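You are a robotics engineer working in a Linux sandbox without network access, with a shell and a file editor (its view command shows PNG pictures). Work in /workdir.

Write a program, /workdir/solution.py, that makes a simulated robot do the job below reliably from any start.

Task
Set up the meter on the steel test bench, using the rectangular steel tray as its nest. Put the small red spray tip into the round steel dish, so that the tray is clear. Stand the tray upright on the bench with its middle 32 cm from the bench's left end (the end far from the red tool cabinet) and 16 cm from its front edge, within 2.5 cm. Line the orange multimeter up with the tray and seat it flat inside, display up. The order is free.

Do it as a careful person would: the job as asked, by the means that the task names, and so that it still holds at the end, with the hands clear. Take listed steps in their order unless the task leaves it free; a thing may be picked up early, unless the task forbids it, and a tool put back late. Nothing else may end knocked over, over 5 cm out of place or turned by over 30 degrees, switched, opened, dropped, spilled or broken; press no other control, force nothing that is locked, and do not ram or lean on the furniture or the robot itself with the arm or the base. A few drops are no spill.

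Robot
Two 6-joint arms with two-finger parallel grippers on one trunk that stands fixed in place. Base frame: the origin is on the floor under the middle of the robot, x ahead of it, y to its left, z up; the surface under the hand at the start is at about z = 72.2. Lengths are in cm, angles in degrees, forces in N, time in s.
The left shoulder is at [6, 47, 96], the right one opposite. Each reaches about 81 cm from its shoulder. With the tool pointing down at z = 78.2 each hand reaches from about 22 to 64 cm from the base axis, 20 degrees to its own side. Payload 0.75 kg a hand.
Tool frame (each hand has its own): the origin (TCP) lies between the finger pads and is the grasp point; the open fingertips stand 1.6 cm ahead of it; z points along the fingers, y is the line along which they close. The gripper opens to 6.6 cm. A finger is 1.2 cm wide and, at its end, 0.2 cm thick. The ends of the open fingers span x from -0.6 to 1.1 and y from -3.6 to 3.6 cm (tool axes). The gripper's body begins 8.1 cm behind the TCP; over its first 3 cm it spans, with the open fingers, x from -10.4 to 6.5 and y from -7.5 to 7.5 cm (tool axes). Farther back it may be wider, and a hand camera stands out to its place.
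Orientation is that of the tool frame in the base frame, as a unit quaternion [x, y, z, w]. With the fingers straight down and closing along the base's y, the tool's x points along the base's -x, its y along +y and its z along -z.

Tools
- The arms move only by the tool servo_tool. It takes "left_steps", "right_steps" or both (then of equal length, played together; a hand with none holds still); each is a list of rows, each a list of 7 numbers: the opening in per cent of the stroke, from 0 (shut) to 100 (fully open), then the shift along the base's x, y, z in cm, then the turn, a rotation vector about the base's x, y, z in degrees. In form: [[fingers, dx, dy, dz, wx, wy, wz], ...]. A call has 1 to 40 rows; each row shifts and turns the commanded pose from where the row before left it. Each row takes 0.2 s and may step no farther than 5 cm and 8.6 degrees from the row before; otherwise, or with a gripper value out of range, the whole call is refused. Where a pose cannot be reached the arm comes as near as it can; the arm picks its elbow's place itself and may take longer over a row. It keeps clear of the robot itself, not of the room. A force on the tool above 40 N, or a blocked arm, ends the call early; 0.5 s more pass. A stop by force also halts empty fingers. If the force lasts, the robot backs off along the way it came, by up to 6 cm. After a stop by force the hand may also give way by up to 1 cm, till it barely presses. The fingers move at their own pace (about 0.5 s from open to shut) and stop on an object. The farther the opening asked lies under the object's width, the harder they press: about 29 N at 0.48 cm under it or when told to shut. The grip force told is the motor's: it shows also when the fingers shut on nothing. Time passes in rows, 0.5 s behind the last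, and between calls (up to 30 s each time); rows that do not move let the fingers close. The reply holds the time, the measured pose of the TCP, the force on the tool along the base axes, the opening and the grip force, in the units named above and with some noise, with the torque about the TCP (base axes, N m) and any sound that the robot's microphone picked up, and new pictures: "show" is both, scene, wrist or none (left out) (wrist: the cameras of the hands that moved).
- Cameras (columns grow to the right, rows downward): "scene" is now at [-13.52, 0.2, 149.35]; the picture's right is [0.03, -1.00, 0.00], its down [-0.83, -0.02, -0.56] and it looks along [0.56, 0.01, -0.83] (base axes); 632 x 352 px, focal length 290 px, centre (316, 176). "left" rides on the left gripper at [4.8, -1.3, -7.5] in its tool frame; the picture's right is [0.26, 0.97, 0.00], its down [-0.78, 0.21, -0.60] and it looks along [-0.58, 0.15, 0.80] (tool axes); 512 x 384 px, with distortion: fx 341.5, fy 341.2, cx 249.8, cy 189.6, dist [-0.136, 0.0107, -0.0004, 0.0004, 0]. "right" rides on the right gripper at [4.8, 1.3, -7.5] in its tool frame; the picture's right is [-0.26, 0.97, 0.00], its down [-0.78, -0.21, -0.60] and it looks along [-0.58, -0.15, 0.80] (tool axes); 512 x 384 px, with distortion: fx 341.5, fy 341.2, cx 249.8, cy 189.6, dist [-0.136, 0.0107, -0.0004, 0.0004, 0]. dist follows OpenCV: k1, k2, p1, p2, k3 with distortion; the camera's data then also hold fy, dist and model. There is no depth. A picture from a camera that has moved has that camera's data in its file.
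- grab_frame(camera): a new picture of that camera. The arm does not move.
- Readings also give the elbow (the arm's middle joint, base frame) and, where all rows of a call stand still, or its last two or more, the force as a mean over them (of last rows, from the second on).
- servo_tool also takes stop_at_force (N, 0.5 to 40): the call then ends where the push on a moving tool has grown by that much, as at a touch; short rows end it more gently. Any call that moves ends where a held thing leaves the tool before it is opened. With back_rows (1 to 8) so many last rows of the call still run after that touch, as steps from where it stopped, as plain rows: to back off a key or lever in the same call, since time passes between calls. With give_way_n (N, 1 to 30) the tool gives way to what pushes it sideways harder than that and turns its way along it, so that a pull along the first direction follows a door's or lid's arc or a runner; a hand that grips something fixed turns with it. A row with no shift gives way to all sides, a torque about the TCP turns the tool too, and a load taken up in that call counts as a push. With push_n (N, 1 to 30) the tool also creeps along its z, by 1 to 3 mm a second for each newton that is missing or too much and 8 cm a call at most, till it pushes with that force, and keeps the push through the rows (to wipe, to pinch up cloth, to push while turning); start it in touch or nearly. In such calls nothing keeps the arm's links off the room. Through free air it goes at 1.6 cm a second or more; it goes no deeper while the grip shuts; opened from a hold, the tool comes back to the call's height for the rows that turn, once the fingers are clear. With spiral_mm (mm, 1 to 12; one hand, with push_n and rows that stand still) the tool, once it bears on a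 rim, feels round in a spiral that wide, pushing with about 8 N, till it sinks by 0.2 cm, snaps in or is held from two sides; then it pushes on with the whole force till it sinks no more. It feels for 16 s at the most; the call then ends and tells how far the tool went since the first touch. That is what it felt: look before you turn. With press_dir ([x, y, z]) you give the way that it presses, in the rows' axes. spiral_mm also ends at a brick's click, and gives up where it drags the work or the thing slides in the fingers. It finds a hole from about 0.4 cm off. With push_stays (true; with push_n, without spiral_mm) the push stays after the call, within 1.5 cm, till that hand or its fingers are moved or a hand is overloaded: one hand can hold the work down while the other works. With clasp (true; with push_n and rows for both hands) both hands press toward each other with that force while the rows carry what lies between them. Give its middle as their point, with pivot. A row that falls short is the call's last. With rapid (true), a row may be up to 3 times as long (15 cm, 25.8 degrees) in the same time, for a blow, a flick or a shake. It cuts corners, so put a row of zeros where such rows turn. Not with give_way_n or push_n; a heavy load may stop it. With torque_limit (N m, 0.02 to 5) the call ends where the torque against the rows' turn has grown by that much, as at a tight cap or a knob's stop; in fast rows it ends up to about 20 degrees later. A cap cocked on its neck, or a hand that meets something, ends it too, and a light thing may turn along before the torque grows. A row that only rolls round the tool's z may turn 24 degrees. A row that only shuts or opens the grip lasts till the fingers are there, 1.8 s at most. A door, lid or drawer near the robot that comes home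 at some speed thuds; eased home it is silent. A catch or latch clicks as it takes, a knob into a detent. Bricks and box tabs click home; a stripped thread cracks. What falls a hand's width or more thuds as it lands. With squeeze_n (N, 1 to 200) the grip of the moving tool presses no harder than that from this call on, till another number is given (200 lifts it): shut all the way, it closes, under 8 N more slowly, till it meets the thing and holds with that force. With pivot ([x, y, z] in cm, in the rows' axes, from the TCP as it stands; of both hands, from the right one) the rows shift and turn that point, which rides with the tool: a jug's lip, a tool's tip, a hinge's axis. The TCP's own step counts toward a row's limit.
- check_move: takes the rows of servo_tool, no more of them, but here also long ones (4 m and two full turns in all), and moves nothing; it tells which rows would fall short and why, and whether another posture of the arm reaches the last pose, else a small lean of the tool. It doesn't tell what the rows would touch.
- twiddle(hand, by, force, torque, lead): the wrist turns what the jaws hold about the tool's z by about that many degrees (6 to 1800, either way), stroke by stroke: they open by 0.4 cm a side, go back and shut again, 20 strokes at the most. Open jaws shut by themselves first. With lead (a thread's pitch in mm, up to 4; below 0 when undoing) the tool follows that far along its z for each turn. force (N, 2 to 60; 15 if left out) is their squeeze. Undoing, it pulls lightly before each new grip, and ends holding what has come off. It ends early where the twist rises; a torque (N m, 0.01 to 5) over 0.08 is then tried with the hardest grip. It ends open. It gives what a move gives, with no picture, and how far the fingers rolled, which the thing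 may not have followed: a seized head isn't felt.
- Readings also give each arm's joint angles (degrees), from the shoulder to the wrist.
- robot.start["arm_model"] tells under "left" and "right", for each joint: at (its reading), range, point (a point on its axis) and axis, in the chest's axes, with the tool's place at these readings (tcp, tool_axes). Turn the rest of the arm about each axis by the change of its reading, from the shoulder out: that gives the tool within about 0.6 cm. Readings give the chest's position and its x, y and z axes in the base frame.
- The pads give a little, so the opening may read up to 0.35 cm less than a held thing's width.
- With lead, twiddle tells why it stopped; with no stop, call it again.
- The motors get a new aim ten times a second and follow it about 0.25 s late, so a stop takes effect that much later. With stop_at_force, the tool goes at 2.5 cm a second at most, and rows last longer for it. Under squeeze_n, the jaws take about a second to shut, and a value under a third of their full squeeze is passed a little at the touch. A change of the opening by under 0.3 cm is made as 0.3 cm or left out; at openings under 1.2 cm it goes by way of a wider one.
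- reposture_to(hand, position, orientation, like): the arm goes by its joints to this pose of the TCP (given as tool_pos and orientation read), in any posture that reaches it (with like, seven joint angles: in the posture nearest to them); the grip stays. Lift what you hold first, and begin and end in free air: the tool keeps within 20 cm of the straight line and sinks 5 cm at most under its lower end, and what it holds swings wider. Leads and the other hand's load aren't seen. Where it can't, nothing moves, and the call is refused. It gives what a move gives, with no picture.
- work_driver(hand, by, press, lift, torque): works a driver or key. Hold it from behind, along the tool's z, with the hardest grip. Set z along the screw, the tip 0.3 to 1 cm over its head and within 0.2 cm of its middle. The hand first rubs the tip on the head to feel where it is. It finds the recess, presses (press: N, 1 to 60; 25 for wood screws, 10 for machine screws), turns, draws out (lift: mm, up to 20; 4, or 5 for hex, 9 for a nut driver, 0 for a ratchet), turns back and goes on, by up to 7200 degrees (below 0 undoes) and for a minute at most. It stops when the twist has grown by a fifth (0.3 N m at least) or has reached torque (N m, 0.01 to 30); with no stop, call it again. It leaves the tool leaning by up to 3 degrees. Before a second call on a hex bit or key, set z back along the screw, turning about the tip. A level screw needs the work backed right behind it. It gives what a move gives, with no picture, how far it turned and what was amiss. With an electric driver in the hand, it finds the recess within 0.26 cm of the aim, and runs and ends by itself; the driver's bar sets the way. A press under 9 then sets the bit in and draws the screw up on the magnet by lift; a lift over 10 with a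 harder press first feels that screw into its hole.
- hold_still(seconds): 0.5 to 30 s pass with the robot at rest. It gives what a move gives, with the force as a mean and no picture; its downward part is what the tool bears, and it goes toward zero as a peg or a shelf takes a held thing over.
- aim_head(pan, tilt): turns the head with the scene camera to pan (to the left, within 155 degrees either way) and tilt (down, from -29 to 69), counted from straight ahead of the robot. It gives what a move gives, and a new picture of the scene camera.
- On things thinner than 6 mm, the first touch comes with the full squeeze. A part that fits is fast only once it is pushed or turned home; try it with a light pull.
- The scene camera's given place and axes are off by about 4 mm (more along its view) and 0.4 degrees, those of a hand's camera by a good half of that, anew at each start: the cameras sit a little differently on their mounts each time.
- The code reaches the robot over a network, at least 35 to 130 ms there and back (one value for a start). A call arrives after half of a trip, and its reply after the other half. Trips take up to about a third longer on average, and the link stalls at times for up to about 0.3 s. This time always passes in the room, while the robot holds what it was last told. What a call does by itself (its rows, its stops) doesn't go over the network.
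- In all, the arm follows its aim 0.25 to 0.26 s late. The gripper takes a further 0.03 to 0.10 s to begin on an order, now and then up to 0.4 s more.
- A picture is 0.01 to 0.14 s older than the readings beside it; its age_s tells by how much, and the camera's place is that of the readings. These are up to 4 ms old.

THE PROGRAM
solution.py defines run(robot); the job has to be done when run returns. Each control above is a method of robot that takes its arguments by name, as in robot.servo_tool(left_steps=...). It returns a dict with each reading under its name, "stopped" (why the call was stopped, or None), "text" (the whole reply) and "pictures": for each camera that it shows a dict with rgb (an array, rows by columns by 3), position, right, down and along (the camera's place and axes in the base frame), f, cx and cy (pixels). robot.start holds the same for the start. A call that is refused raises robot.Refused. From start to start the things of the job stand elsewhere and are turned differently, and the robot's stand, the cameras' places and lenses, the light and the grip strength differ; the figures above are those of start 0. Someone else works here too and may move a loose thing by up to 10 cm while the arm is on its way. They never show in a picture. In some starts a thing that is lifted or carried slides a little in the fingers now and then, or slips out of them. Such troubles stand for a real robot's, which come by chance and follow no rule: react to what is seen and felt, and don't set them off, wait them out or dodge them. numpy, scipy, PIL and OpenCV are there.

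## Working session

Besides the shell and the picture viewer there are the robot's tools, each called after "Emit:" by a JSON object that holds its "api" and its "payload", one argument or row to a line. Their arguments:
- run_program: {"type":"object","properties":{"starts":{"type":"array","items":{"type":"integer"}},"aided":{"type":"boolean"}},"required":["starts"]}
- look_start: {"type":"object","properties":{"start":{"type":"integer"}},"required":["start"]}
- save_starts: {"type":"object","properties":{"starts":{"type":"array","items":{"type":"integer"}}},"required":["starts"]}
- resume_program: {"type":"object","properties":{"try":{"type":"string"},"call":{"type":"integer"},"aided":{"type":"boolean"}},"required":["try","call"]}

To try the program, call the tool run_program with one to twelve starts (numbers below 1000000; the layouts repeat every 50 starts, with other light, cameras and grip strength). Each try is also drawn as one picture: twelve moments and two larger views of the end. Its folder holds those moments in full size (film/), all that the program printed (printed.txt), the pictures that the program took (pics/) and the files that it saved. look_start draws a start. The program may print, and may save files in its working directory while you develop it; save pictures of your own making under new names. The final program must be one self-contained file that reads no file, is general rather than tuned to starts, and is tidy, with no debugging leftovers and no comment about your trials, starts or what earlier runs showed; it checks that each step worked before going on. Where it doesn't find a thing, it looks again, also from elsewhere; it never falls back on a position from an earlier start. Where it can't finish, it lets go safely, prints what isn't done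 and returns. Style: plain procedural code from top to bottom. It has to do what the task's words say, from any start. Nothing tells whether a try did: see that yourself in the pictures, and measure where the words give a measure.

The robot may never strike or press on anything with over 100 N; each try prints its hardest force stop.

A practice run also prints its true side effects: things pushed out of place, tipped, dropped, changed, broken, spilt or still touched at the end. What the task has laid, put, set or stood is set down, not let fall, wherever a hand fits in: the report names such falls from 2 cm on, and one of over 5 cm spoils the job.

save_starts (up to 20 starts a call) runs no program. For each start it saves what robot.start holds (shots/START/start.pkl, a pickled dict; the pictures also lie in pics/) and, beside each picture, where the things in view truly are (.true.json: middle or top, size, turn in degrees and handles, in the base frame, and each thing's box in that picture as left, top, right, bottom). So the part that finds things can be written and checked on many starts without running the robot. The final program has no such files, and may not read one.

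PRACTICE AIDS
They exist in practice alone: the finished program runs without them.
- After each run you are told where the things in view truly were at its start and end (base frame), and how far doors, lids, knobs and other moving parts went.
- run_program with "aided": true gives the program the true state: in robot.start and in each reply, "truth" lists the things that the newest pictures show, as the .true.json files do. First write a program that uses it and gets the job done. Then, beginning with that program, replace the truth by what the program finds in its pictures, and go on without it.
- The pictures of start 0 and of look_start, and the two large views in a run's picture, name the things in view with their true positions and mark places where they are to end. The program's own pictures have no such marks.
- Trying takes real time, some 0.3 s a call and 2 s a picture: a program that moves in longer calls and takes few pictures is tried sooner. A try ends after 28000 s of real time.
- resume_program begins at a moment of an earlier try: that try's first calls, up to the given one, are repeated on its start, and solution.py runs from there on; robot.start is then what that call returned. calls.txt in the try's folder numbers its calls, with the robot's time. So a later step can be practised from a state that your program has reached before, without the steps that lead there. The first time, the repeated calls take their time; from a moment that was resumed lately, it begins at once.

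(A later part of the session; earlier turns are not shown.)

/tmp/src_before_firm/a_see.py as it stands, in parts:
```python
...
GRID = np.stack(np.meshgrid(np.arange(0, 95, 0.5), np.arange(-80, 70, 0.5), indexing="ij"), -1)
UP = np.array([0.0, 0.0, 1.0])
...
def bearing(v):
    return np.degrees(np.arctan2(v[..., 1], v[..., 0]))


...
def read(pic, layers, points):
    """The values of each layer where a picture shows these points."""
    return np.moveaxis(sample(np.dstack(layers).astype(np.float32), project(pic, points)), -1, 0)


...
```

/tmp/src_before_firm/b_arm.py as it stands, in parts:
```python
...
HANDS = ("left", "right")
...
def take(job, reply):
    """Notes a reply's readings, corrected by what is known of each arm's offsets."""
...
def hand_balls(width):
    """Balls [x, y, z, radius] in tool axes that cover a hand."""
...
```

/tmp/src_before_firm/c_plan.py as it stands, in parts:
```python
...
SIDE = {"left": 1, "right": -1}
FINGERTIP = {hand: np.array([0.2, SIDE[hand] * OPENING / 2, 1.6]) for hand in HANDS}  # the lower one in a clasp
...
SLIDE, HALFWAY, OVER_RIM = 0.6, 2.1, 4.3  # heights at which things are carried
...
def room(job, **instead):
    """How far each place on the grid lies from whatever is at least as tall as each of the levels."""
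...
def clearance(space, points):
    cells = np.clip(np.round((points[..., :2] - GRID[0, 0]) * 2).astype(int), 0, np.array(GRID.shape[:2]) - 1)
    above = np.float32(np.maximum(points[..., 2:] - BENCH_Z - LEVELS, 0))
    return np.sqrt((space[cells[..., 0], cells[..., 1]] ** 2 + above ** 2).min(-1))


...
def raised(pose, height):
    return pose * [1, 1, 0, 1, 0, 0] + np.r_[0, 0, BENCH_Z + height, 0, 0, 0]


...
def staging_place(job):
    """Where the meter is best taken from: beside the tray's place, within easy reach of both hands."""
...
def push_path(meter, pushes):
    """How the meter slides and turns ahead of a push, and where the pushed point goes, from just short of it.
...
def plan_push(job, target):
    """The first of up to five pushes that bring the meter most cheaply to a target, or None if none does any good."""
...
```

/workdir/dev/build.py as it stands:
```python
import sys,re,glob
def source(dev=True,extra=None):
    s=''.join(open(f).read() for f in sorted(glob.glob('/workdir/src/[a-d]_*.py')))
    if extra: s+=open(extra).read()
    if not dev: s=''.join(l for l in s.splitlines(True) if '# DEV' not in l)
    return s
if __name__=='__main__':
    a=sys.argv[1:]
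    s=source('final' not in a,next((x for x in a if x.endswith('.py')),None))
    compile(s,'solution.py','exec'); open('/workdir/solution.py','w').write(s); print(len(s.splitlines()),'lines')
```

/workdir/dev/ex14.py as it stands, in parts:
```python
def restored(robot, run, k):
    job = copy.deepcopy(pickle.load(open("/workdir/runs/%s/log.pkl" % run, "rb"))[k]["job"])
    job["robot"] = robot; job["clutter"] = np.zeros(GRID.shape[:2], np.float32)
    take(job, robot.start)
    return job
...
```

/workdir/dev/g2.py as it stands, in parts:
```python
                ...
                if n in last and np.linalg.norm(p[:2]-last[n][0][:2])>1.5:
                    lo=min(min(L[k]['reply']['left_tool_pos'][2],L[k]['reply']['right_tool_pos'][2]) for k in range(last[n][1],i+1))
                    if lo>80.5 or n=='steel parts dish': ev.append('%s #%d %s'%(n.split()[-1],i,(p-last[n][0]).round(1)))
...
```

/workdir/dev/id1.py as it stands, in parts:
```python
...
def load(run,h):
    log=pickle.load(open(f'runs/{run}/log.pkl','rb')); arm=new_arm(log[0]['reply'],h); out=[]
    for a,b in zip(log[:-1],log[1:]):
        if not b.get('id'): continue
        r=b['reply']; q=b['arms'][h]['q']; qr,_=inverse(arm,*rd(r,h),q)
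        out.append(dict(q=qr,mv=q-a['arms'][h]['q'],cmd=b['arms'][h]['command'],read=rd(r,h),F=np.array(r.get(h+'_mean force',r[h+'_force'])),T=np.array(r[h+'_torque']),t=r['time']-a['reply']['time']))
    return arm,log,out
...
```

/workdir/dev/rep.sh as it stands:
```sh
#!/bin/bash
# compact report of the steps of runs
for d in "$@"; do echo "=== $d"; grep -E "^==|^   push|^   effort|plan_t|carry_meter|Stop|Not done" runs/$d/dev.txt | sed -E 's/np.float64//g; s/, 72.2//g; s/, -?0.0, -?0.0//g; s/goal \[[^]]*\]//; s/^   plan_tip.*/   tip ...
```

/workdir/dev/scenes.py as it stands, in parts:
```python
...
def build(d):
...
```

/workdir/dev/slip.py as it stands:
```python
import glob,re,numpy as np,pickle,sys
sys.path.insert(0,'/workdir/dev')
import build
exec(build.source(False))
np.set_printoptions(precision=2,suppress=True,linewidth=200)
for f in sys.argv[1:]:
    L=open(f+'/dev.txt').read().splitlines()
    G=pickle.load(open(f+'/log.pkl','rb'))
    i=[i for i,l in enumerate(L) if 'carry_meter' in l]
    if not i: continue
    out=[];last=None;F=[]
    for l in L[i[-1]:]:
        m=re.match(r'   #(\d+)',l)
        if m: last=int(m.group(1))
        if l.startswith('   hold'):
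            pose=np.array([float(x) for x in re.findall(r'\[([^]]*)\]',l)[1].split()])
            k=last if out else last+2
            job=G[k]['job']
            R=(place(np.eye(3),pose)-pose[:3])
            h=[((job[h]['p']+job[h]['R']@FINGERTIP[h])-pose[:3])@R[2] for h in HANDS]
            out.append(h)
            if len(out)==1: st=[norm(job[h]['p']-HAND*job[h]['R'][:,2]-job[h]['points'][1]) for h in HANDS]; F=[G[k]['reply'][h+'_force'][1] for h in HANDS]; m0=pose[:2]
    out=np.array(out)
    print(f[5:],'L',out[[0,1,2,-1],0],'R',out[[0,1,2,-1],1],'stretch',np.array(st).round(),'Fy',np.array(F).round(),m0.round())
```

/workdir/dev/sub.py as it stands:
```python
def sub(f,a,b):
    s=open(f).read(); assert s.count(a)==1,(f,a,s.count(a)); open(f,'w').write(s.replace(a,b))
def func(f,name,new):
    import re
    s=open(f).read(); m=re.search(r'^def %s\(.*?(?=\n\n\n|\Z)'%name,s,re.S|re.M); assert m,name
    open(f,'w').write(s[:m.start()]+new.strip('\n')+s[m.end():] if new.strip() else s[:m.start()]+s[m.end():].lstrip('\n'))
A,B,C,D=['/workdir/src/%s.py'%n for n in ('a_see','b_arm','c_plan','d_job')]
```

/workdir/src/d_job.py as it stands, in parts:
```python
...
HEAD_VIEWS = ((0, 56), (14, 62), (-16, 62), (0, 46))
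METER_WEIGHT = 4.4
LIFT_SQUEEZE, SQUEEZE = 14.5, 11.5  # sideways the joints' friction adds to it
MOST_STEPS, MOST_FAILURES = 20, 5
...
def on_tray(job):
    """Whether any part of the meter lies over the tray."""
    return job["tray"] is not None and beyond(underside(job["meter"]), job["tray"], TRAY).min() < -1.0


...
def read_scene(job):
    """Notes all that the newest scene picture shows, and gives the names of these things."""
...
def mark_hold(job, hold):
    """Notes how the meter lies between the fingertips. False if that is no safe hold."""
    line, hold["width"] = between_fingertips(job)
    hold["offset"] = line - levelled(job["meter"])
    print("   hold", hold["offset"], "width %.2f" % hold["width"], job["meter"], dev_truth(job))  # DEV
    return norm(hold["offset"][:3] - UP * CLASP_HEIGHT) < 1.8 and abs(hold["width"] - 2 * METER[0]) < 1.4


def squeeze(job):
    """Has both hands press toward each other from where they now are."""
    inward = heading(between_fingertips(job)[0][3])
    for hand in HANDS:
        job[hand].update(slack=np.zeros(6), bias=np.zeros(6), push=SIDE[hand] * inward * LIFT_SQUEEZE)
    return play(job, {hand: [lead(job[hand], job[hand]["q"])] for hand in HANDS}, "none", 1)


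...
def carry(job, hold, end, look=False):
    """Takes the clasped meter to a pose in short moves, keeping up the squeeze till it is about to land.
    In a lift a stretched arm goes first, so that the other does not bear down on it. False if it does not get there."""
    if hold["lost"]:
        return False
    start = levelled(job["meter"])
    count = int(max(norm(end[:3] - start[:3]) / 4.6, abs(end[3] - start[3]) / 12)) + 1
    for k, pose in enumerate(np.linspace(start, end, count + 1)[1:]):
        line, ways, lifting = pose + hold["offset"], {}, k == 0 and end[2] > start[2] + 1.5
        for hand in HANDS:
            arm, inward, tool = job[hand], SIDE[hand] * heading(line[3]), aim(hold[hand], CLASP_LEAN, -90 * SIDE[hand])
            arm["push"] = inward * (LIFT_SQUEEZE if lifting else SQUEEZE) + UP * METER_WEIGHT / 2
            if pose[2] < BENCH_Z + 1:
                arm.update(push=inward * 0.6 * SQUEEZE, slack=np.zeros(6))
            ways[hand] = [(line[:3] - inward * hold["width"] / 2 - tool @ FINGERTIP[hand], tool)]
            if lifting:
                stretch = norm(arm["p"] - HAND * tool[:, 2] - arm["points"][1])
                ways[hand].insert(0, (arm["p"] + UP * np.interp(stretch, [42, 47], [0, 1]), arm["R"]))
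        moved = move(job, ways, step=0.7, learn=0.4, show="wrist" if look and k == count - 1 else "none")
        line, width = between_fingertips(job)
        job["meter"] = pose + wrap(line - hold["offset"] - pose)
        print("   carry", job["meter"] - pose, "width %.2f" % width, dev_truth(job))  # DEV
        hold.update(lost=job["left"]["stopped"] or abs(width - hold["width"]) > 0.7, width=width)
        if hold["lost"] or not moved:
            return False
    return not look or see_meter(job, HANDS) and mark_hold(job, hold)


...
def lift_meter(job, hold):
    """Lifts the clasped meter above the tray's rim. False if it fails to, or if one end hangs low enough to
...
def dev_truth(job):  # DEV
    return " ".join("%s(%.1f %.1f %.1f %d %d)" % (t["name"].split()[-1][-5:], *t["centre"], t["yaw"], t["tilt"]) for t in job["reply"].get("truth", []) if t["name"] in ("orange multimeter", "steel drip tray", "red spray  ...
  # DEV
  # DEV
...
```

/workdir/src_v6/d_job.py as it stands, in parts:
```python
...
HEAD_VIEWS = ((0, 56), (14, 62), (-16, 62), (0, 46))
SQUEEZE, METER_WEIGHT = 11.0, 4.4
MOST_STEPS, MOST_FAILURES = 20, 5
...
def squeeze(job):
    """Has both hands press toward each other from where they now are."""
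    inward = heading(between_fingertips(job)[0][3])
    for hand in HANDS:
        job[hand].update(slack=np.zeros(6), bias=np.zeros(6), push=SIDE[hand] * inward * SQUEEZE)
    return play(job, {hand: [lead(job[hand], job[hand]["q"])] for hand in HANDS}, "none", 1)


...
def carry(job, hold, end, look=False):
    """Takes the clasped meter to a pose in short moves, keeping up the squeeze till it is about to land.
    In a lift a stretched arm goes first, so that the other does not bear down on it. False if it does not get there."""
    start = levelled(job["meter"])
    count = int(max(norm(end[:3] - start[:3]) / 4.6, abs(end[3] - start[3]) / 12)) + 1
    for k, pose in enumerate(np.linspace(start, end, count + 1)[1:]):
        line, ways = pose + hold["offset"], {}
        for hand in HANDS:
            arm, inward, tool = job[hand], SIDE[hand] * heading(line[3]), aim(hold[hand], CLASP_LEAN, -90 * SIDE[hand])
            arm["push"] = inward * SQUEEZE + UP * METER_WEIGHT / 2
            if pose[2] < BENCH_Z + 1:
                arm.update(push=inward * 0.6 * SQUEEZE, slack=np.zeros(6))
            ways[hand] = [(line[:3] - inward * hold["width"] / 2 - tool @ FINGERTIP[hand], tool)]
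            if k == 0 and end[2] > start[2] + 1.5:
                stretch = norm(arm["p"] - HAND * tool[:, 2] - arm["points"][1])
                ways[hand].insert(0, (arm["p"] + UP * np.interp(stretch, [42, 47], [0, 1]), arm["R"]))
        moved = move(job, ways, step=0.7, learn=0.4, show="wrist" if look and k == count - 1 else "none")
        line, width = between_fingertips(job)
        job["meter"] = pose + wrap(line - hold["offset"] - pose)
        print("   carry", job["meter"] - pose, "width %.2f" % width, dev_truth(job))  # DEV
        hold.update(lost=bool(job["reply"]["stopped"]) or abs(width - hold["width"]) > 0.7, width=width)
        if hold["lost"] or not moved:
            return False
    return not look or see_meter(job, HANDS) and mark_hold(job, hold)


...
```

```bash
cd /workdir; python3 dev/slip.py runs/053_start{81,252,259,284,285,289,318}; for s in 201 285 289; do echo == $s; grep -B4 -A1 "Stopped" runs/053_start$s/dev.txt | cut -c1-190 | head -24; done; bash dev/rep.sh 053_start289
```

```text
053_start81 L [3.21 3.11 3.14 3.16] R [3.01 2.9  4.04 4.01] stretch [46. 31.] Fy [ 22. -20.] [ 32. -11.]
053_start252 L [3.14 3.07 3.1  3.1 ] R [3.06 3.08 4.35 4.39] stretch [45. 33.] Fy [ 16. -22.] [32. -9.]
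053_start259 L [3.44 3.34 3.37 3.41] R [3.1  3.05 4.02 4.04] stretch [46. 32.] Fy [ 22. -18.] [ 33. -10.]
053_start284 L [3.24 3.11 3.07 3.12] R [3.05 3.29 3.97 4.02] stretch [45. 30.] Fy [ 22. -17.] [30. -9.]
053_start285 L [3.19 3.13 3.44 3.47] R [3.05 3.04 3.04 3.04] stretch [46. 31.] Fy [ 17. -17.] [ 30. -10.]
053_start289 L [3.1  3.05 3.07 3.06] R [3.04 3.58 3.73 3.73] stretch [45. 30.] Fy [ 14. -20.] [ 30. -10.]
053_start318 L [3.16 3.08 3.08 3.09] R [2.96 2.9  4.44 4.38] stretch [45. 32.] Fy [ 18. -22.] [33. -9.]
== 201
   #46 l [ 0.04 -0.05  0.02] [ 99.  24. -29.] F17 r [-0.03 -0.14 -0.12] [ 97.  42. -57.] F13
   #47 l [-0.01 -0.07 -0.04] [ 97.  23. -27.] F18 r [ 0.11 -0.04 -0.11] [ 97.  41. -57.] F13
   #48 r [0.   0.32 0.07] [ 98.  41. -57.] F20
   hold [   0.36    0.14    3.08 -180.09    0.      0.  ] width 10.14 [ 37.04 -10.17  72.2   91.09   0.     0.  ] tip(66.0 15.7 75.0 -58 0) tray(46.5 4.8 73.9 -90 0) meter(37.1 -10.1 75.0 92
Stopped: stopped in row 7 (left hand): the force on the tool passed its limit at 40 N (the readings are from after the stop); the commanded pose is now the measured one
   carry [-0.21  0.33 -2.99  7.75  0.    0.  ] width 10.17 tip(66.0 15.7 75.0 -58 0) tray(46.5 4.8 73.9 -90 0) meter(36.9 -9.8 76.0 99 12)
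--
   #61 l [-0.02 -0.08 -0.01] [ 95.  27. -29.] F17 r [0.07 0.03 0.09] [ 89.  44. -53.] F14
   #62 l [-0.17 -0.04  0.01] [ 94.  27. -27.] F18 r [0.02 0.07 0.03] [ 90.  44. -54.] F13
   #63 r [-0.1   0.38  0.14] [ 91.  43. -53.] F16
   hold [   0.38    0.01    3.07 -181.62    0.      0.  ] width 10.09 [36.85 -9.69 72.2  98.31  0.    0.  ] tip(66.0 15.7 75.0 -58 0) tray(46.6 4.8 73.9 -90 0) meter(36.9 -9.8 75.0 98 0)
Stopped: stopped in row 5 (left hand): the force on the tool passed its limit at 40 N (the readings are from after the stop); the commanded pose is now the measured one
   carry [-0.24  0.21 -3.92 -0.95  0.    0.  ] width 10.12 tip(66.0 15.7 75.0 -58 0) tray(46.4 4.9 73.9 -90 0) meter(36.7 -9.5 75.0 96 0)
--
   #76 l [ 0.02  0.03 -0.07] [ 95.  27. -29.] F18 r [ 0.08  0.01 -0.06] [ 98.  41. -57.] F13
   #77 l [-0.04 -0.   -0.17] [ 95.  27. -29.] F20 r [ 0.11  0.02 -0.05] [ 98.  41. -57.] F14
   #78 r [-0.14  0.42  0.12] [ 98.  40. -56.] F19
   hold [   0.53   -0.05    3.15 -179.92    0.      0.  ] width 10.09 [36.72 -9.47 72.2  95.6   0.    0.  ] tip(66.0 15.7 75.0 -58 0) tray(46.4 5.0 73.9 -91 0) meter(36.9 -9.6 75.0 96 0)
Stopped: stopped in row 7 (left hand): the force on the tool passed its limit at 40 N (the readings are from after the stop); the commanded pose is now the measured one
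   carry [-0.24  0.41 -3.06  6.14  0.    0.  ] width 10.17 tip(66.0 15.7 75.0 -58 0) tray(46.4 5.0 73.9 -91 0) meter(36.8 -9.3 76.0 100 13)
--
   #91 l [ 0.01 -0.07  0.06] [ 97.  28. -31.] F17 r [-0.03 -0.09 -0.1 ] [ 90.  43. -53.] F14
   #92 l [-0.03  0.01 -0.04] [ 96.  27. -30.] F20 r [-0.05 -0.09 -0.  ] [ 91.  43. -53.] F15
   #93 r [-0.2   0.37  0.04] [ 91.  43. -52.] F19
== 285
   #55 l [-0.25 -0.05  0.02] [101.  26. -31.] F16 r [-0.08 -0.19 -0.  ] [104.  46. -68.] F10
   #56 l [-0.17 -0.23  0.06] [101.  25. -31.] F14 r [ 0.05 -0.14 -0.05] [105.  46. -68.] F12
   #57 r [ 0.   -0.08 -0.02] [106.  46. -67.] F13
   hold [0.29 0.39 3.11 2.5  0.   0.  ] width 9.82 [ 30.52 -11.33  72.2  -96.62   0.    -0.  ] tip(54.1 -4.0 75.0 -112 0) tray(31.9 4.8 73.9 -89 0) meter(30.5 -11.0 75.0 -93 0)
Stopped: stopped in row 7 (left hand): the force on the tool passed its limit at 40 N (the readings are from after the stop); the commanded pose is now the measured one
   carry [-0.22  0.41 -3.16  5.65  0.    0.  ] width 9.83 tip(54.1 -4.0 75.0 -112 0) tray(31.9 4.8 73.9 -89 0) meter(30.4 -10.7 75.8 -89 10)
== 289
   #95 l [-0.12 -0.16 -0.  ] [103.  28. -34.] F15 r [ 0.06 -0.1  -0.08] [105.  45. -68.] F14
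   #96 l [-0.11 -0.08  0.04] [103.  26. -33.] F14 r [-0.05 -0.12 -0.03] [105.  45. -68.] F14
   #97 r [0.03 0.03 0.01] [106.  44. -67.] F13
   hold [   0.11    0.24    3.1  -179.61    0.      0.  ] width 9.62 [ 29.72 -10.98  72.2   88.97   0.     0.  ] tip(59.9 2.9 75.0 -30 0) tray(36.5 4.9 73.9 -90 0) meter(29.8 -10.8 75.0 90 0
Stopped: stopped in row 6 (left hand): the force on the tool passed its limit at 40 N (the readings are from after the stop); the commanded pose is now the measured one
   carry [-0.12  0.38 -3.15  4.46  0.    0.  ] width 9.69 tip(59.9 2.9 75.0 -30 0) tray(36.5 4.9 73.9 -90 0) meter(29.8 -10.5 75.9 92 11)
=== 053_start289

4.4 [] meter [30.8, -13.2, 173.1] tray [40.6, 16.8, 91.6] tip [40.5, 17.0] tray(40.8 17.0 73.9 -90 0) meter(30.9 -13.4 75.0 173 0) effort 10.49 0.38 push right [180. -5.1 3. ] == done True
37.6 [] meter [28.2, -12.5, 160.7] tray [40.6, 16.8, 91.6] tip [40.5, 17.0] tray(40.8 17.0 73.9 -90 0) meter(28.3 -12.7 75.0 161 0) effort 9.12 0.38 push right [ 0. -5.1 8. ] == done True
67.3 [] meter [34.6, -17.5, 124.3] tray [40.6, 16.8, 91.6] tip [40.5, 17.0] tray(40.8 17.0 73.9 -90 0) meter(34.7 -17.7 75.0 124 0) effort 3.34 0.38 push right [180. -3.4 8. ] == done True
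97.0 [] meter [32.6, -10.7, 92.7] tray [40.6, 16.8, 91.6] tip [40.5, 17.0] tray(40.8 17.0 73.9 -90 0) meter(32.7 -10.8 75.0 93 0) effort 0.50 0.38 tray left (0, 0, -90, 0) 0.0 == done True
125.2 [] meter [32.6, -10.7, 92.7] tray [35.9, 4.8, 90.4] tip [36.1, 5.0] tray(36.3 5.0 73.9 -90 0) meter(32.7 -10.8 75.0 93 0) effort 0.50 0.37 tip == done True
161.3 [] meter [32.6, -10.7, 92.7] tray [36.1, 4.8, 90.1] tip [60.6, 3.1] tray(36.3 5.0 73.9 -90 0) meter(32.7 -10.8 75.0 93 0) effort 0.51 0.38 carry_meter [0.51] == done False
199.9 [] meter [33.6, -6.8, 94.3] tray [36.1, 5.0, 89.8] tip [60.6, 3.1] tray(36.3 5.6 73.9 -90 0) meter(33.7 -6.9 75.0 94 0) effort 2.56 0.39 push right [ 0. -1.7 4.5] == done True
227.3 [] meter [33.8, -11.1, 88.4] tray [36.5, 0.6, 92.4] tip [60.6, 3.1] tray(36.8 0.7 73.9 -88 0) meter(33.9 -11.2 75.0 89 0) effort 0.76 0.39 push right [270. 0. 4.5] == done True
256.5 [] meter [29.7, -11.0, 88.7] tray [36.5, 0.6, 92.4] tip [60.6, 3.1] tray(36.8 0.7 73.9 -88 0) meter(29.8 -11.1 75.0 89 0) effort 0.42 0.39 tray left (0, 0, -90, 0) 0.0 == done True
281.8 [] meter [29.7, -11.0, 88.8] tray [36.3, 4.7, 90.6] tip [60.6, 3.1] tray(36.5 4.9 73.9 -90 0) meter(29.8 -11.1 75.0 89 0) effort 0.42 0.38 carry_meter [0.55] Stopped: stopped in row 6 (left hand): the force on the tool passed its limit at 40 N (the readi
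313.8 [] meter [29.8, -10.4, 91.1] tray [36.3, 4.7, 90.6] tip [60.6, 3.1] tray(36.5 4.9 73.9 -90 0) meter(29.8 -10.5 75.0 91 0) effort 0.50 0.39 carry_meter [0.56] == done True
367.5 [] meter [36.4, 5.1, 72.6, 90.2, 0.4, 0.1] tray [36.3, 5.0, 89.9] tip [60.6, 3.1] tray(36.5 4.9 73.9 -90 0) meter(36.5 5.0 75.4 90 0)
```

```bash
cd /workdir; awk '/carry_meter/{c++} c==1' runs/053_start289/dev.txt | sed -n '12,40p' | cut -c1-200; echo; awk '/carry_meter/{c++} c==1' runs/053_start318/dev.txt | sed -n '14,30p' | cut -c1-200;  awk '/carry_meter/{c++} c==1' runs/053_start252/dev.txt | sed -n '14,30p' | cut -c1-200
```

```text
   #55 l [-0.02 -0.02  0.06] [ 94.  29. -27.] F14 r [ 0.11 -0.02  0.01] [ 99.  45. -63.] F14
   #56 r [0.08 0.07 0.06] [100.  44. -62.] F15
   hold [   0.05    0.25    3.07 -181.2     0.      0.  ] width 9.63 [ 32.65 -10.71  72.2   92.8    0.     0.  ] tip(59.9 2.9 75.0 -30 0) tray(36.3 5.0 73.9 -90 0) meter(32.7 -10.5 75.0 92 0)
   #59 l [-0.14  0.36 -1.52] [ 87.  30. -17.] F13 r [0.23 0.14 0.79] [ 92.  43. -51.] F26
   carry [-0.05 -0.33  0.37 -2.58  0.    0.  ] width 9.66 tip(59.9 2.9 75.0 -30 0) tray(36.3 5.0 73.9 -90 0) meter(32.7 -10.9 79.7 89 13)
   see_meter [ 32.62 -10.05  76.92  89.3   13.21  -0.39] 0.5230769230769231 0.9705882352941176 [0.07 0.11 0.1  0.49 0.39 0.47]
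   see_meter [ 32.59 -10.13  77.04  89.45  13.36   0.03] 0.4307692307692308 0.9642857142857143 [0.09 0.11 0.09 0.4  0.72 0.73]
   hold [   0.04   -0.01    3.05 -180.28    0.      0.  ] width 9.66 [ 32.62 -10.07  76.97  89.31  13.32  -0.28] tip(59.9 2.9 75.0 -30 0) tray(36.3 5.0 73.9 -90 0) meter(32.7 -10.9 79.7 89 13)
   #60 l [-0.17 -0.28  0.82] [ 89.  32. -24.] F19 r [-0.22 -0.39 -0.54] [ 93.  40. -46.] F29
   carry [ 0.18  0.37 -0.14  0.57  0.    0.  ] width 9.64 tip(59.9 2.9 75.0 -30 0) tray(36.3 5.0 73.9 -90 0) meter(33.8 -6.6 79.0 90 3)
   #61 l [ 0.48  0.83 -0.65] [ 92.  35. -30.] F19 r [ 0.58 -1.3  -1.56] [ 93.  39. -41.] F18
   carry [-0.54  0.26  1.08 -0.23  0.    0.  ] width 7.36 tip(59.9 2.9 75.0 -30 0) tray(36.3 5.6 73.9 -90 0) meter(33.7 -6.9 75.0 94 0)
   #62 l [0.11 0.06 0.16] [ 92.  36. -30.] F17 r [-0.13 -0.09  0.15] [ 91.  39. -40.] F18
   #63 l [0.07 0.07 0.2 ] [ 81.  38. -18.] F16 r [-0.09 -0.17  0.18] [ 79.  41. -27.] F17
== done False
   #64 l [-0.13  0.14  0.13] [ 1. 89.  7.] F7 r [-0.03 -0.09  0.22] [-1. 92. 17.] F8
   meter [33.63 -6.8  72.2  94.27  0.    0.  ] 1.0 1.0
   tip [61.  3.] 4.4440503
   vessels dish [60.93  2.  ] 0.86 tray [35.94  5.47 91.82] 0.78; dish [60.95  1.99] 0.87 tray [35.98  5.44 91.94] 0.78;
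== t 199.9 [] goal [36.2, 4.8, 72.2, 90.0, 0.0, 0.0] meter [33.6, -6.8, 72.2, 94.3, 0.0, 0.0] tray [36.1, 5.0, 72.2, 89.8, 0.0, -0.0] dish [61.0, 2.0, 72.2, 10.7, -0.0, -0.0] tip [60.6, 3.1] tip(59.9 
   effort 2.56 0.39 [ 29.25 -10.75  72.2   90.     0.     0.  ]
   push right [ 0.  -1.7  4.5] 0.8495105687865983 [ 33.67 -11.29  72.2   86.68   0.     0.  ]
   #66 r [-0.1   0.07  0.13] [-2. 68.  3.] F14
   observe right meter [ 0.06  0.03  0.   -0.    0.1   0.06] view 1.00 found 0.97 chi 0.0 [0.19 0.27 0.35 0.4  1.12 0.81]
   #67 r [-0.19 -0.09 -0.33] [ 16.  49. 128.] F8
   observe right meter [ 0.01 -0.08  0.09  0.12  0.09  0.3 ] view 0.68 found 0.99 chi 0.7 [0.09 0.05 0.12 0.46 0.57 0.77]
   #69 r [-0.09 -0.13 -0.01] [ 19.  43. 125.] F5
   #70 r [ 0.06 -0.38 -0.15] [ 24.  38. 115.] F21
   #71 r [0.01 0.07 0.35] [ 19.  47. 121.] F9

   hold [0.55 0.03 3.06 0.56 0.   0.  ] width 10.26 [ 33.    -9.07  72.2  -86.48   0.    -0.  ] tip(64.4 8.6 75.0 -30 0) tray(41.7 4.7 73.9 -91 0) meter(33.2 -9.1 75.0 -86 0)
   #51 l [-0.04  0.64 -1.94] [ 98.  24. -24.] F13 r [0.26 0.22 0.8 ] [100.  37. -53.] F25
   carry [-0.07 -0.53  0.56 -2.04  0.    0.  ] width 10.12 tip(64.4 8.6 75.0 -30 0) tray(41.7 4.7 73.9 -91 0) meter(33.1 -9.6 79.9 -88 15)
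   see_meter [ 32.83  -8.29  77.5  -88.49  14.44   0.56] 0.7307692307692307 0.9157894736842105 [0.17 0.17 0.16 0.61 0.51 0.56]
   see_meter [ 33.05  -8.77  77.25 -87.92  14.98  -0.37] 0.5461538461538461 0.9577464788732394 [0.14 0.12 0.1  0.31 0.7  0.66]
   hold [ 0.46 -0.16  2.94  0.09  0.    0.  ] width 10.12 [ 33.04  -8.63  77.27 -88.06  14.47  -0.16] tip(64.4 8.6 75.0 -30 0) tray(41.7 4.7 73.9 -91 0) meter(33.1 -9.6 79.9 -88 15)
   #52 l [-0.58 -0.08 -0.94] [ 95.  28. -24.] F9 r [ 0.16 -0.01  0.09] [ 96.  35. -45.] F31
   carry [ 0.24 -0.    0.42 -4.25  0.    0.  ] width 10.22 tip(64.4 8.6 75.0 -30 0) tray(41.7 4.7 73.9 -91 0) meter(35.5 -5.9 79.4 -94 13)
   #53 l [-0.14 -0.23  0.35] [ 94.  31. -28.] F13 r [ 0.15 -0.22 -0.44] [ 92.  34. -38.] F31
   carry [ 0.03  0.24  0.04 -1.42  0.    0.  ] width 10.27 tip(64.4 8.6 75.0 -30 0) tray(41.7 4.7 73.9 -91 0) meter(37.5 -2.3 78.9 -91 3)
   #54 l [ 0.14 -0.23  0.85] [ 91.  35. -30.] F18 r [ 0.11 -0.3  -0.68] [ 86.  33. -28.] F30
   carry [-0.12  0.29 -0.08  0.53  0.    0.  ] width 10.32 tip(64.4 8.6 75.0 -30 0) tray(41.7 4.7 73.9 -91 0) meter(39.5 1.2 78.6 -90 2)
   #55 l [-0.07 -0.18  0.41] [ 88.  39. -31.] F17 r [ 0.38 -0.29 -0.12] [ 78.  32. -18.] F33
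   carry [-0.15  0.24 -0.14 -2.27  0.    0.  ] width 10.26 tip(64.4 8.6 75.0 -30 0) tray(41.7 4.7 73.9 -91 0) meter(41.7 4.8 78.4 -94 5)
   see_meter [ 41.51   5.22  75.48 -93.02   4.76   0.46] 0.7230769230769231 1.0 [0.13 0.13 0.13 0.42 0.49 0.56]
   see_meter [ 41.43   5.23  75.64 -93.69   4.46   0.46] 0.7384615384615385 0.9583333333333334 [0.13 0.14 0.11 0.42 0.67 0.58]
   hold [ 0.42 -0.14  3.74  0.27  0.    0.  ] width 10.26 [ 41.47   5.26  75.56 -93.36   4.75   0.53] tip(64.4 8.6 75.0 -30 0) tray(41.7 4.7 73.9 -91 0) meter(41.7 4.8 78.4 -94 5)
   hold [   0.06    0.17    3.1  -181.39    0.      0.  ] width 9.69 [31.66 -9.12 72.2  93.88  0.    0.  ] tip(59.7 6.9 75.0 -10 0) tray(31.5 10.0 73.9 -89 0) meter(31.7 -8.8 75.0 94 0)
   #51 l [-0.12  0.2  -0.97] [ 90.  30. -30.] F13 r [0.17 0.13 0.58] [ 96.  45. -46.] F25
   carry [-0.03 -0.21  0.19 -2.17  0.    0.  ] width 9.72 tip(59.7 6.9 75.0 -10 0) tray(31.5 10.0 73.9 -89 0) meter(31.7 -8.9 79.5 92 9)
   see_meter [31.58 -8.47 76.74 91.69  9.14 -0.25] 0.5230769230769231 0.9852941176470589 [0.07 0.11 0.09 0.5  0.39 0.52]
   see_meter [31.61 -8.56 76.86 91.63  9.01  0.2 ] 0.49230769230769234 0.9375 [0.11 0.11 0.12 0.51 0.55 0.87]
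   hold [   0.09   -0.16    3.05 -181.26    0.      0.  ] width 9.72 [31.6  -8.5  76.78 91.58  9.1  -0.11] tip(59.7 6.9 75.0 -10 0) tray(31.5 10.0 73.9 -89 0) meter(31.7 -8.9 79.5 92 9)
   #52 l [ 0.06 -0.28  0.48] [ 94.  33. -37.] F16 r [-0.08 -0.21 -0.37] [ 99.  42. -43.] F27
   carry [-0.02  0.27 -0.05  1.17  0.    0.  ] width 9.81 tip(59.7 6.9 75.0 -10 0) tray(31.5 10.0 73.9 -89 0) meter(31.7 -4.8 78.7 93 3)
   #53 l [-0.1  -0.13  0.18] [ 97.  36. -44.] F18 r [ 0.15 -0.11 -0.09] [100.  40. -39.] F28
   carry [-0.04  0.13 -0.05 -1.2   0.    0.  ] width 9.79 tip(59.7 6.9 75.0 -10 0) tray(31.5 10.0 73.9 -89 0) meter(31.6 -1.1 78.7 91 6)
   #54 l [-0.21 -0.17  0.03] [ 98.  38. -49.] F16 r [-0.12 -0.1  -0.2 ] [ 98.  37. -33.] F30
   carry [ 0.15  0.13  0.09 -0.38  0.    0.  ] width 9.84 tip(59.7 6.9 75.0 -10 0) tray(31.5 10.0 73.9 -89 0) meter(31.7 2.7 78.7 91 7)
   #55 l [-0.18 -0.22  0.2 ] [ 97.  42. -54.] F18 r [-0.14 -0.21 -0.43] [ 95.  35. -26.] F32
   carry [ 0.15  0.23  0.11 -0.17  0.    0.  ] width 9.83 tip(59.7 6.9 75.0 -10 0) tray(31.5 10.0 73.9 -89 0) meter(31.6 6.6 78.7 91 4)
   #56 l [-0.09 -0.13  0.01] [ 96.  44. -58.] F18 r [ 0.01 -0.11 -0.27] [ 91.  32. -19.] F30
   carry [ 0.04  0.12  0.12 -0.7   0.    0.  ] width 9.83 tip(59.7 6.9 75.0 -10 0) tray(31.5 10.0 73.9 -89 0) meter(31.5 10.3 78.7 89 6)
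   see_meter [31.48 10.52 75.91 89.47  5.53 -0.72] 0.5 0.9692307692307692 [0.09 0.15 0.12 0.51 0.56 0.57]
```

```bash
cd /workdir; cat > /tmp/dbg.py <<'E'
import pickle, numpy as np, sys
sys.path.insert(0,'/workdir/dev')
import build
exec(build.source(False))
np.set_printoptions(precision=2,suppress=True,linewidth=200)
G=pickle.load(open('runs/053_start289/log.pkl','rb'))
job=dict(G[65]['job'],reply=G[65]['reply']); read_scene(job)
print(job['meter'],job['tray'],on_tray(job))
p=plan_push(job,staging_place(job)); print(p)
pts=push_path(job['meter'],p['push'][None])[1][:,0]; print(pts)
balls=hand_balls(0); space=room(job,meter=None)
for q in pts:
    c=q-p['edge']+balls[:,:3]@p['tool'].T
    print(c[0],(clearance(space,c)-balls[:,3])[:10])
for k in range(66,73): print(k,G[k]['job']['right']['p'],G[k]['job']['meter'][:4],[t['centre'] for t in G[k]['reply'].get('truth',[]) if t['name']=='steel drip tray'])
E
python3 /tmp/dbg.py
```

```text
[33.63 -6.8  72.2  94.27  0.    0.  ] [36.11  5.   72.2  89.85  0.   -0.  ] False
{'cost': np.float64(0.8495105687865983), 'end': array([ 33.67, -11.29,  72.2 ,  86.68,   0.  ,   0.  ]), 'push': array([ 0. , -1.7,  4.5]), 'from': array([34.87, -0.59, 74.8 ]), 'hand': 'right', 'tool': array([[-0.07,  1.  , -0.03],
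       [ 0.94,  0.07,  0.34],
       [ 0.34,  0.  , -0.94]]), 'edge': array([-0.91, -1.23, -1.44])}
[[34.87 -0.59 74.8 ]
 [34.96 -1.78 74.8 ]
 [35.19 -2.95 74.8 ]
 [35.38 -4.13 74.8 ]
 [35.53 -5.31 74.8 ]
 [35.65 -6.5  74.8 ]]
[35.63  1.23 75.18] [1.9  1.66 1.68 2.6  4.53 1.9  1.66 1.68 2.6  4.53]
[35.72  0.04 75.18] [0.9  0.24 1.12 2.35 4.59 0.9  0.24 1.12 2.37 4.53]
[35.95 -1.13 75.18] [-0.1  -0.36  0.96  2.46  4.81 -0.1  -0.36  0.96  2.46  4.81]
[36.14 -2.31 75.18] [0.4  0.24 1.37 2.79 5.15 0.4  0.24 1.37 2.79 5.15]
[36.3  -3.49 75.18] [1.4  1.66 2.03 3.6  5.88 1.4  1.66 2.03 3.3  5.62]
[36.41 -4.68 75.18] [2.4  2.64 3.27 4.29 6.48 2.4  2.64 3.27 4.29 6.48]
66 [ 25.72 -14.1   92.57] [33.63 -6.8  72.2  94.27] [[36.3, 5.6, 73.9]]
67 [36.    0.76 82.56] [33.66 -6.77 72.2  94.26] [[36.3, 5.6, 73.9]]
68 [35.88  0.68 82.21] [33.67 -6.79 72.2  94.32] [[36.3, 5.6, 73.9]]
69 [35.9   0.78 76.25] [33.67 -6.79 72.2  94.32] [[36.3, 5.6, 73.9]]
70 [36.54 -4.89 76.39] [33.67 -6.79 72.2  94.32] [[36.8, 0.7, 73.9]]
71 [36.6  -3.76 82.04] [33.67 -6.79 72.2  94.32] [[36.8, 0.7, 73.9]]
72 [ 28.01 -39.86 106.78] [33.67 -6.79 72.2  94.32] [[36.8, 0.7, 73.9]]
```

```bash
cd /workdir; python3 - <<'E'
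import sys; sys.path.insert(0,'dev')
from sub import *
sub(D,"METER_WEIGHT = 4.4\nLIFT_SQUEEZE, SQUEEZE = 14.5, 11.5  # sideways the joints' friction adds to it","SQUEEZE, METER_WEIGHT = 11.0, 4.4")
sub(D,"push=SIDE[hand] * inward * LIFT_SQUEEZE)","push=SIDE[hand] * inward * SQUEEZE)")
sub(D,'''        line, ways, lifting = pose + hold["offset"], {}, k == 0 and end[2] > start[2] + 1.5
''','''        line, ways = pose + hold["offset"], {}
''')
sub(D,'''arm["push"] = inward * (LIFT_SQUEEZE if lifting else SQUEEZE) + UP''','''arm["push"] = inward * SQUEEZE + UP''')
sub(D,'''            if lifting:
''','''            if k == 0 and end[2] > start[2] + 1.5:
''')
E
cat > dev/rs1.py <<'E'


def restore(robot):
    import glob
    t = robot.start["time"]; p = np.array(robot.start["left_tool_pos"])
    for f in glob.glob("/workdir/runs/%s/log.pkl" % RUNS):
        calls = open(f.replace("log.pkl", "calls.txt")).read()
        if " %.1f s" % t not in calls: continue
        G = pickle.load(open(f, "rb"))
        for g in G:
            if abs(g["reply"]["time"] - t) < 0.3 and norm(np.array(g["reply"]["left_tool_pos"]) - p) < 0.1:
                job = dict(g["job"], robot=robot); take(job, robot.start); job.setdefault("mount", None)
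                job["clutter"] = np.zeros(GRID.shape[:2], np.float32)
                return job
    raise SystemExit("no such moment")


def heights(job):
    t = [t for t in job["reply"].get("truth", []) if t["name"] == "orange multimeter"]
    tips = [job[h]["p"] + job[h]["R"] @ FINGERTIP[h] for h in HANDS]
    print("      >", *[x - [0, 0, 72.2] for x in tips], "F", *[np.array(job["reply"][h + "_force"]).round() for h in HANDS], [(x["centre"], x["yaw"], x["tilt"]) for x in t])
E
cat dev/rs1.py > /tmp/e1.py; cat >> /tmp/e1.py <<'E'
RUNS = "052_*"
play0 = play
def play(job, commands, show, rest):
    for k in range(len(commands["left"])):
        last = k == len(commands["left"]) - 1
        if not play0(job, {h: commands[h][k:k + 1] for h in commands}, show if last else "none", 0): return False
        heights(job)
    return True
def run(robot):
    job = restore(robot)
    hold = {"lost": False, **{h: 5 * round((bearing(job[h]["R"][:, 2]) ) / 5) for h in HANDS}}
    print(hold); mark_hold(job, hold); heights(job)
    lift_meter(job, hold)
    carry(job, hold, raised(job["meter"] + [2, 4, 0, 0, 0, 0], OVER_RIM), look=True)
E
python3 dev/build.py /tmp/e1.py
```

```text
1567 lines
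```

Emit:
{"api": "resume_program", "payload": {
  "try": "052_start318",
  "call": 42,
  "aided": true
}}

```text
start 318: the program ran to its end; ended at 122 s after 17 calls; force stops 0; side effects: multimeter is still touched; picture: runs/054_start318/film.png
truly, at the start (base frame, cm): red spray tip middle [42.0, 20.5, 74.0], turned -90.0 degrees; parts dish top [63.6, 8.9, 73.6], turned -4.0 degrees; steel drip tray middle [42.0, 20.5, 73.9], turned -90.0 degrees; the steel test bench top [47.0, 10.0, 72.2], turned -90.0 degrees; orange multimeter middle [34.4, -15.3, 75.0], turned -89.0 degrees; drip tray top [42.0, 20.5, 72.6], turned -90.0 degrees
truly, at the end (base frame, cm): red spray tip middle [64.7, 8.9, 75.0], turned -59.0 degrees; parts dish top [63.6, 8.9, 73.6], turned -4.0 degrees; steel drip tray middle [41.6, 4.6, 73.9], turned -91.0 degrees; orange multimeter middle [36.6, -4.4, 79.2], turned -90.0 degrees; steel parts dish middle [63.6, 8.9, 74.3], turned -4.0 degrees; black spray gun middle [55.3, -25.1, 73.8], turned -80.0 degrees; brass hose nipple middle [32.0, -41.2, 73.9], turned -50.0 degrees; brass hose union middle [46.0, -40.8, 73.7], turned -110.0 degrees; black filter housing middle [72.0, -19.8, 76.6], turned -90.0 degrees
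truly, parts that move: motor shaft turns from 0 (shut) to 360 (open) degrees: 0 at the start, 0 to 0 on the way, 0 at the end
, -87.0, 12)]
   #9 l [ 0.05  0.27 -0.98] [ 93.  25. -19.] F15 r [-0.23  0.11  0.41] [ 98.  38. -51.] F20
   carry [ 0.12 -0.23  0.29  1.56  0.    0.  ] width 10.13 tip(64.7 8.9 75.0 -59 0) tray(41.6 4.6 73.9 -91 0) meter(34.5 -9.2 79.2 -87 12)
   see_meter [ 34.53  -8.56  76.31 -87.98  11.27  -0.77] 0.7384615384615385 0.84375 [0.19 0.17 0.18 0.61 0.54 0.71]
   see_meter [ 34.29  -8.53  76.46 -86.79  11.88  -0.  ] 0.6461538461538462 0.9285714285714286 [0.14 0.12 0.12 0.34 0.65 0.76]
   hold [ 0.45 -0.16  3.49  0.55  0.    0.  ] width 10.13 [ 34.4   -8.49  76.4  -87.38  11.71  -0.54] tip(64.7 8.9 75.0 -59 0) tray(41.6 4.6 73.9 -91 0) meter(34.5 -9.2 79.2 -87 12)
      > [35.26 -3.79  9.1 ] [ 34.96 -13.65   6.99] F [10. -0. -7.] [-11. -24.   2.] [([34.8, -8.6, 79.6], -92.0, 16)]
      > [35.7  -3.13  8.93] [ 35.16 -13.03   7.05] F [11. -1. -6.] [-13. -24.   2.] [([35.1, -8.0, 79.6], -93.0, 15)]
      > [35.81 -2.51  8.52] [ 35.51 -12.56   7.34] F [12.  0. -7.] [-12. -25.   3.] [([35.3, -7.5, 79.5], -92.0, 11)]
      > [36.09 -1.71  8.05] [ 35.86 -11.9    7.7 ] F [12.  0. -8.] [-12. -26.   3.] [([35.6, -6.8, 79.3], -91.0, 8)]
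   #13 l [-0.52 -0.23 -0.35] [ 94.  27. -23.] F14 r [ 0.27 -0.15  0.02] [ 94.  37. -45.] F28
   carry [ 0.15  0.16  0.16 -4.44  0.    0.  ] width 10.21 tip(64.7 8.9 75.0 -59 0) tray(41.6 4.6 73.9 -91 0) meter(35.6 -6.8 79.3 -91 8)
      > [36.57 -1.02  7.99] [ 35.85 -11.18   7.74] F [ 11.  -1. -11.] [-12. -24.   2.] [([35.9, -6.0, 79.3], -94.0, 7)]
      > [36.7  -0.42  7.89] [ 36.1  -10.55   7.75] F [ 14.  -2. -11.] [-12. -24.   3.] [([36.1, -5.5, 79.2], -93.0, 6)]
      > [36.9   0.16  7.73] [ 36.44 -10.04   7.86] F [ 11.  -1. -12.] [-12. -25.   4.] [([36.4, -4.9, 79.2], -92.0, 5)]
      > [36.87  0.7   7.59] [36.87 -9.48  8.01] F [ 12.  -1. -12.] [-11. -26.   5.] [([36.5, -4.4, 79.2], -90.0, 4)]
   #17 l [-0.28 -0.25  0.2 ] [ 94.  29. -26.] F16 r [ 0.28 -0.28 -0.22] [ 92.  36. -40.] F28
   carry [ 0.02  0.26  0.01 -3.15  0.    0.  ] width 10.18 tip(64.7 8.9 75.0 -59 0) tray(41.6 4.6 73.9 -91 0) meter(36.5 -4.4 79.2 -90 4)
   see_meter [ 36.29  -4.14  76.45 -89.6    2.89   1.81] 0.7307692307692307 1.0 [0.13 0.13 0.12 0.42 0.48 0.55]
   see_meter [ 36.26  -4.17  76.42 -89.99   2.62   1.66] 0.7384615384615385 0.8541666666666666 [0.14 0.13 0.13 0.43 0.59 0.72]
   hold [ 0.49 -0.08  3.57 -0.2   0.    0.  ] width 10.18 [ 36.28  -4.16  76.43 -89.78   2.77   1.77] tip(64.7 8.9 75.0 -59 0) tray(41.6 4.6 73.9 -91 0) meter(36.5 -4.4 79.2 -90 4)
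```

```bash
cd /workdir; head -16 runs/054_start318/printed.txt | cut -c1-170
```

```text
{'lost': False, 'left': -85, 'right': 85}
   hold [ 0.47  0.09  3.03 -0.12  0.    0.  ] width 10.20 [ 34.23  -9.15  72.2  -88.27   0.    -0.  ] tip(64.7 8.9 75.0 -59 0) tray(41.6 4.6 73.9 -91 0) meter(34.4 -9.0 7
      > [34.56 -3.96  3.14] [ 34.84 -14.15   2.93] F [-1. 15. -0.] [ -6. -19.   3.] [([34.4, -9.0, 75.0], -88.0, 0)]
      > [34.66 -4.04  3.76] [ 34.88 -14.16   2.92] F [  9.   1. -14.] [ -1. -21.  -1.] [([34.4, -9.1, 75.3], -88.0, 4)]
      > [34.8  -4.22  4.74] [ 34.86 -14.19   2.9 ] F [  9.   3. -10.] [ -5. -17.  -2.] [([34.5, -9.2, 75.8], -89.0, 10)]
      > [34.85 -4.45  5.7 ] [ 34.77 -14.17   3.07] F [ 8.  0. -9.] [ 11.  -4. -20.] [([34.5, -9.3, 76.4], -90.0, 15)]
      > [34.85 -4.5   6.24] [ 34.75 -14.24   3.64] F [10.  1. -9.] [ 11.  -4. -21.] [([34.5, -9.4, 76.9], -90.0, 14)]
      > [34.73 -4.43  6.81] [ 34.82 -14.22   4.32] F [ 9.  4. -8.] [ 12.  -2. -20.] [([34.4, -9.3, 77.5], -89.0, 14)]
      > [34.61 -4.32  6.85] [ 34.88 -14.24   5.02] F [ 9.  4. -9.] [ 12.  -4. -20.] [([34.4, -9.3, 77.9], -88.0, 10)]
      > [34.67 -4.35  7.51] [ 34.93 -14.28   5.65] F [11.  1. -9.] [ 13.  -5. -19.] [([34.4, -9.3, 78.5], -88.0, 10)]
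      > [34.67 -4.31  7.94] [ 34.92 -14.29   6.3 ] F [11.  2. -9.] [ 12.  -4. -19.] [([34.4, -9.3, 79.1], -88.0, 9)]
      > [34.54 -4.27  8.31] [ 35.09 -14.29   6.93] F [12.  0. -9.] [ 11.  -4. -17.] [([34.5, -9.2, 79.2], -87.0, 12)]
   #9 l [ 0.05  0.27 -0.98] [ 93.  25. -19.] F15 r [-0.23  0.11  0.41] [ 98.  38. -51.] F20
   carry [ 0.12 -0.23  0.29  1.56  0.    0.  ] width 10.13 tip(64.7 8.9 75.0 -59 0) tray(41.6 4.6 73.9 -91 0) meter(34.5 -9.2 79.2 -87 12)
   see_meter [ 34.53  -8.56  76.31 -87.98  11.27  -0.77] 0.7384615384615385 0.84375 [0.19 0.17 0.18 0.61 0.54 0.71]
   see_meter [ 34.29  -8.53  76.46 -86.79  11.88  -0.  ] 0.6461538461538462 0.9285714285714286 [0.14 0.12 0.12 0.34 0.65 0.76]
```

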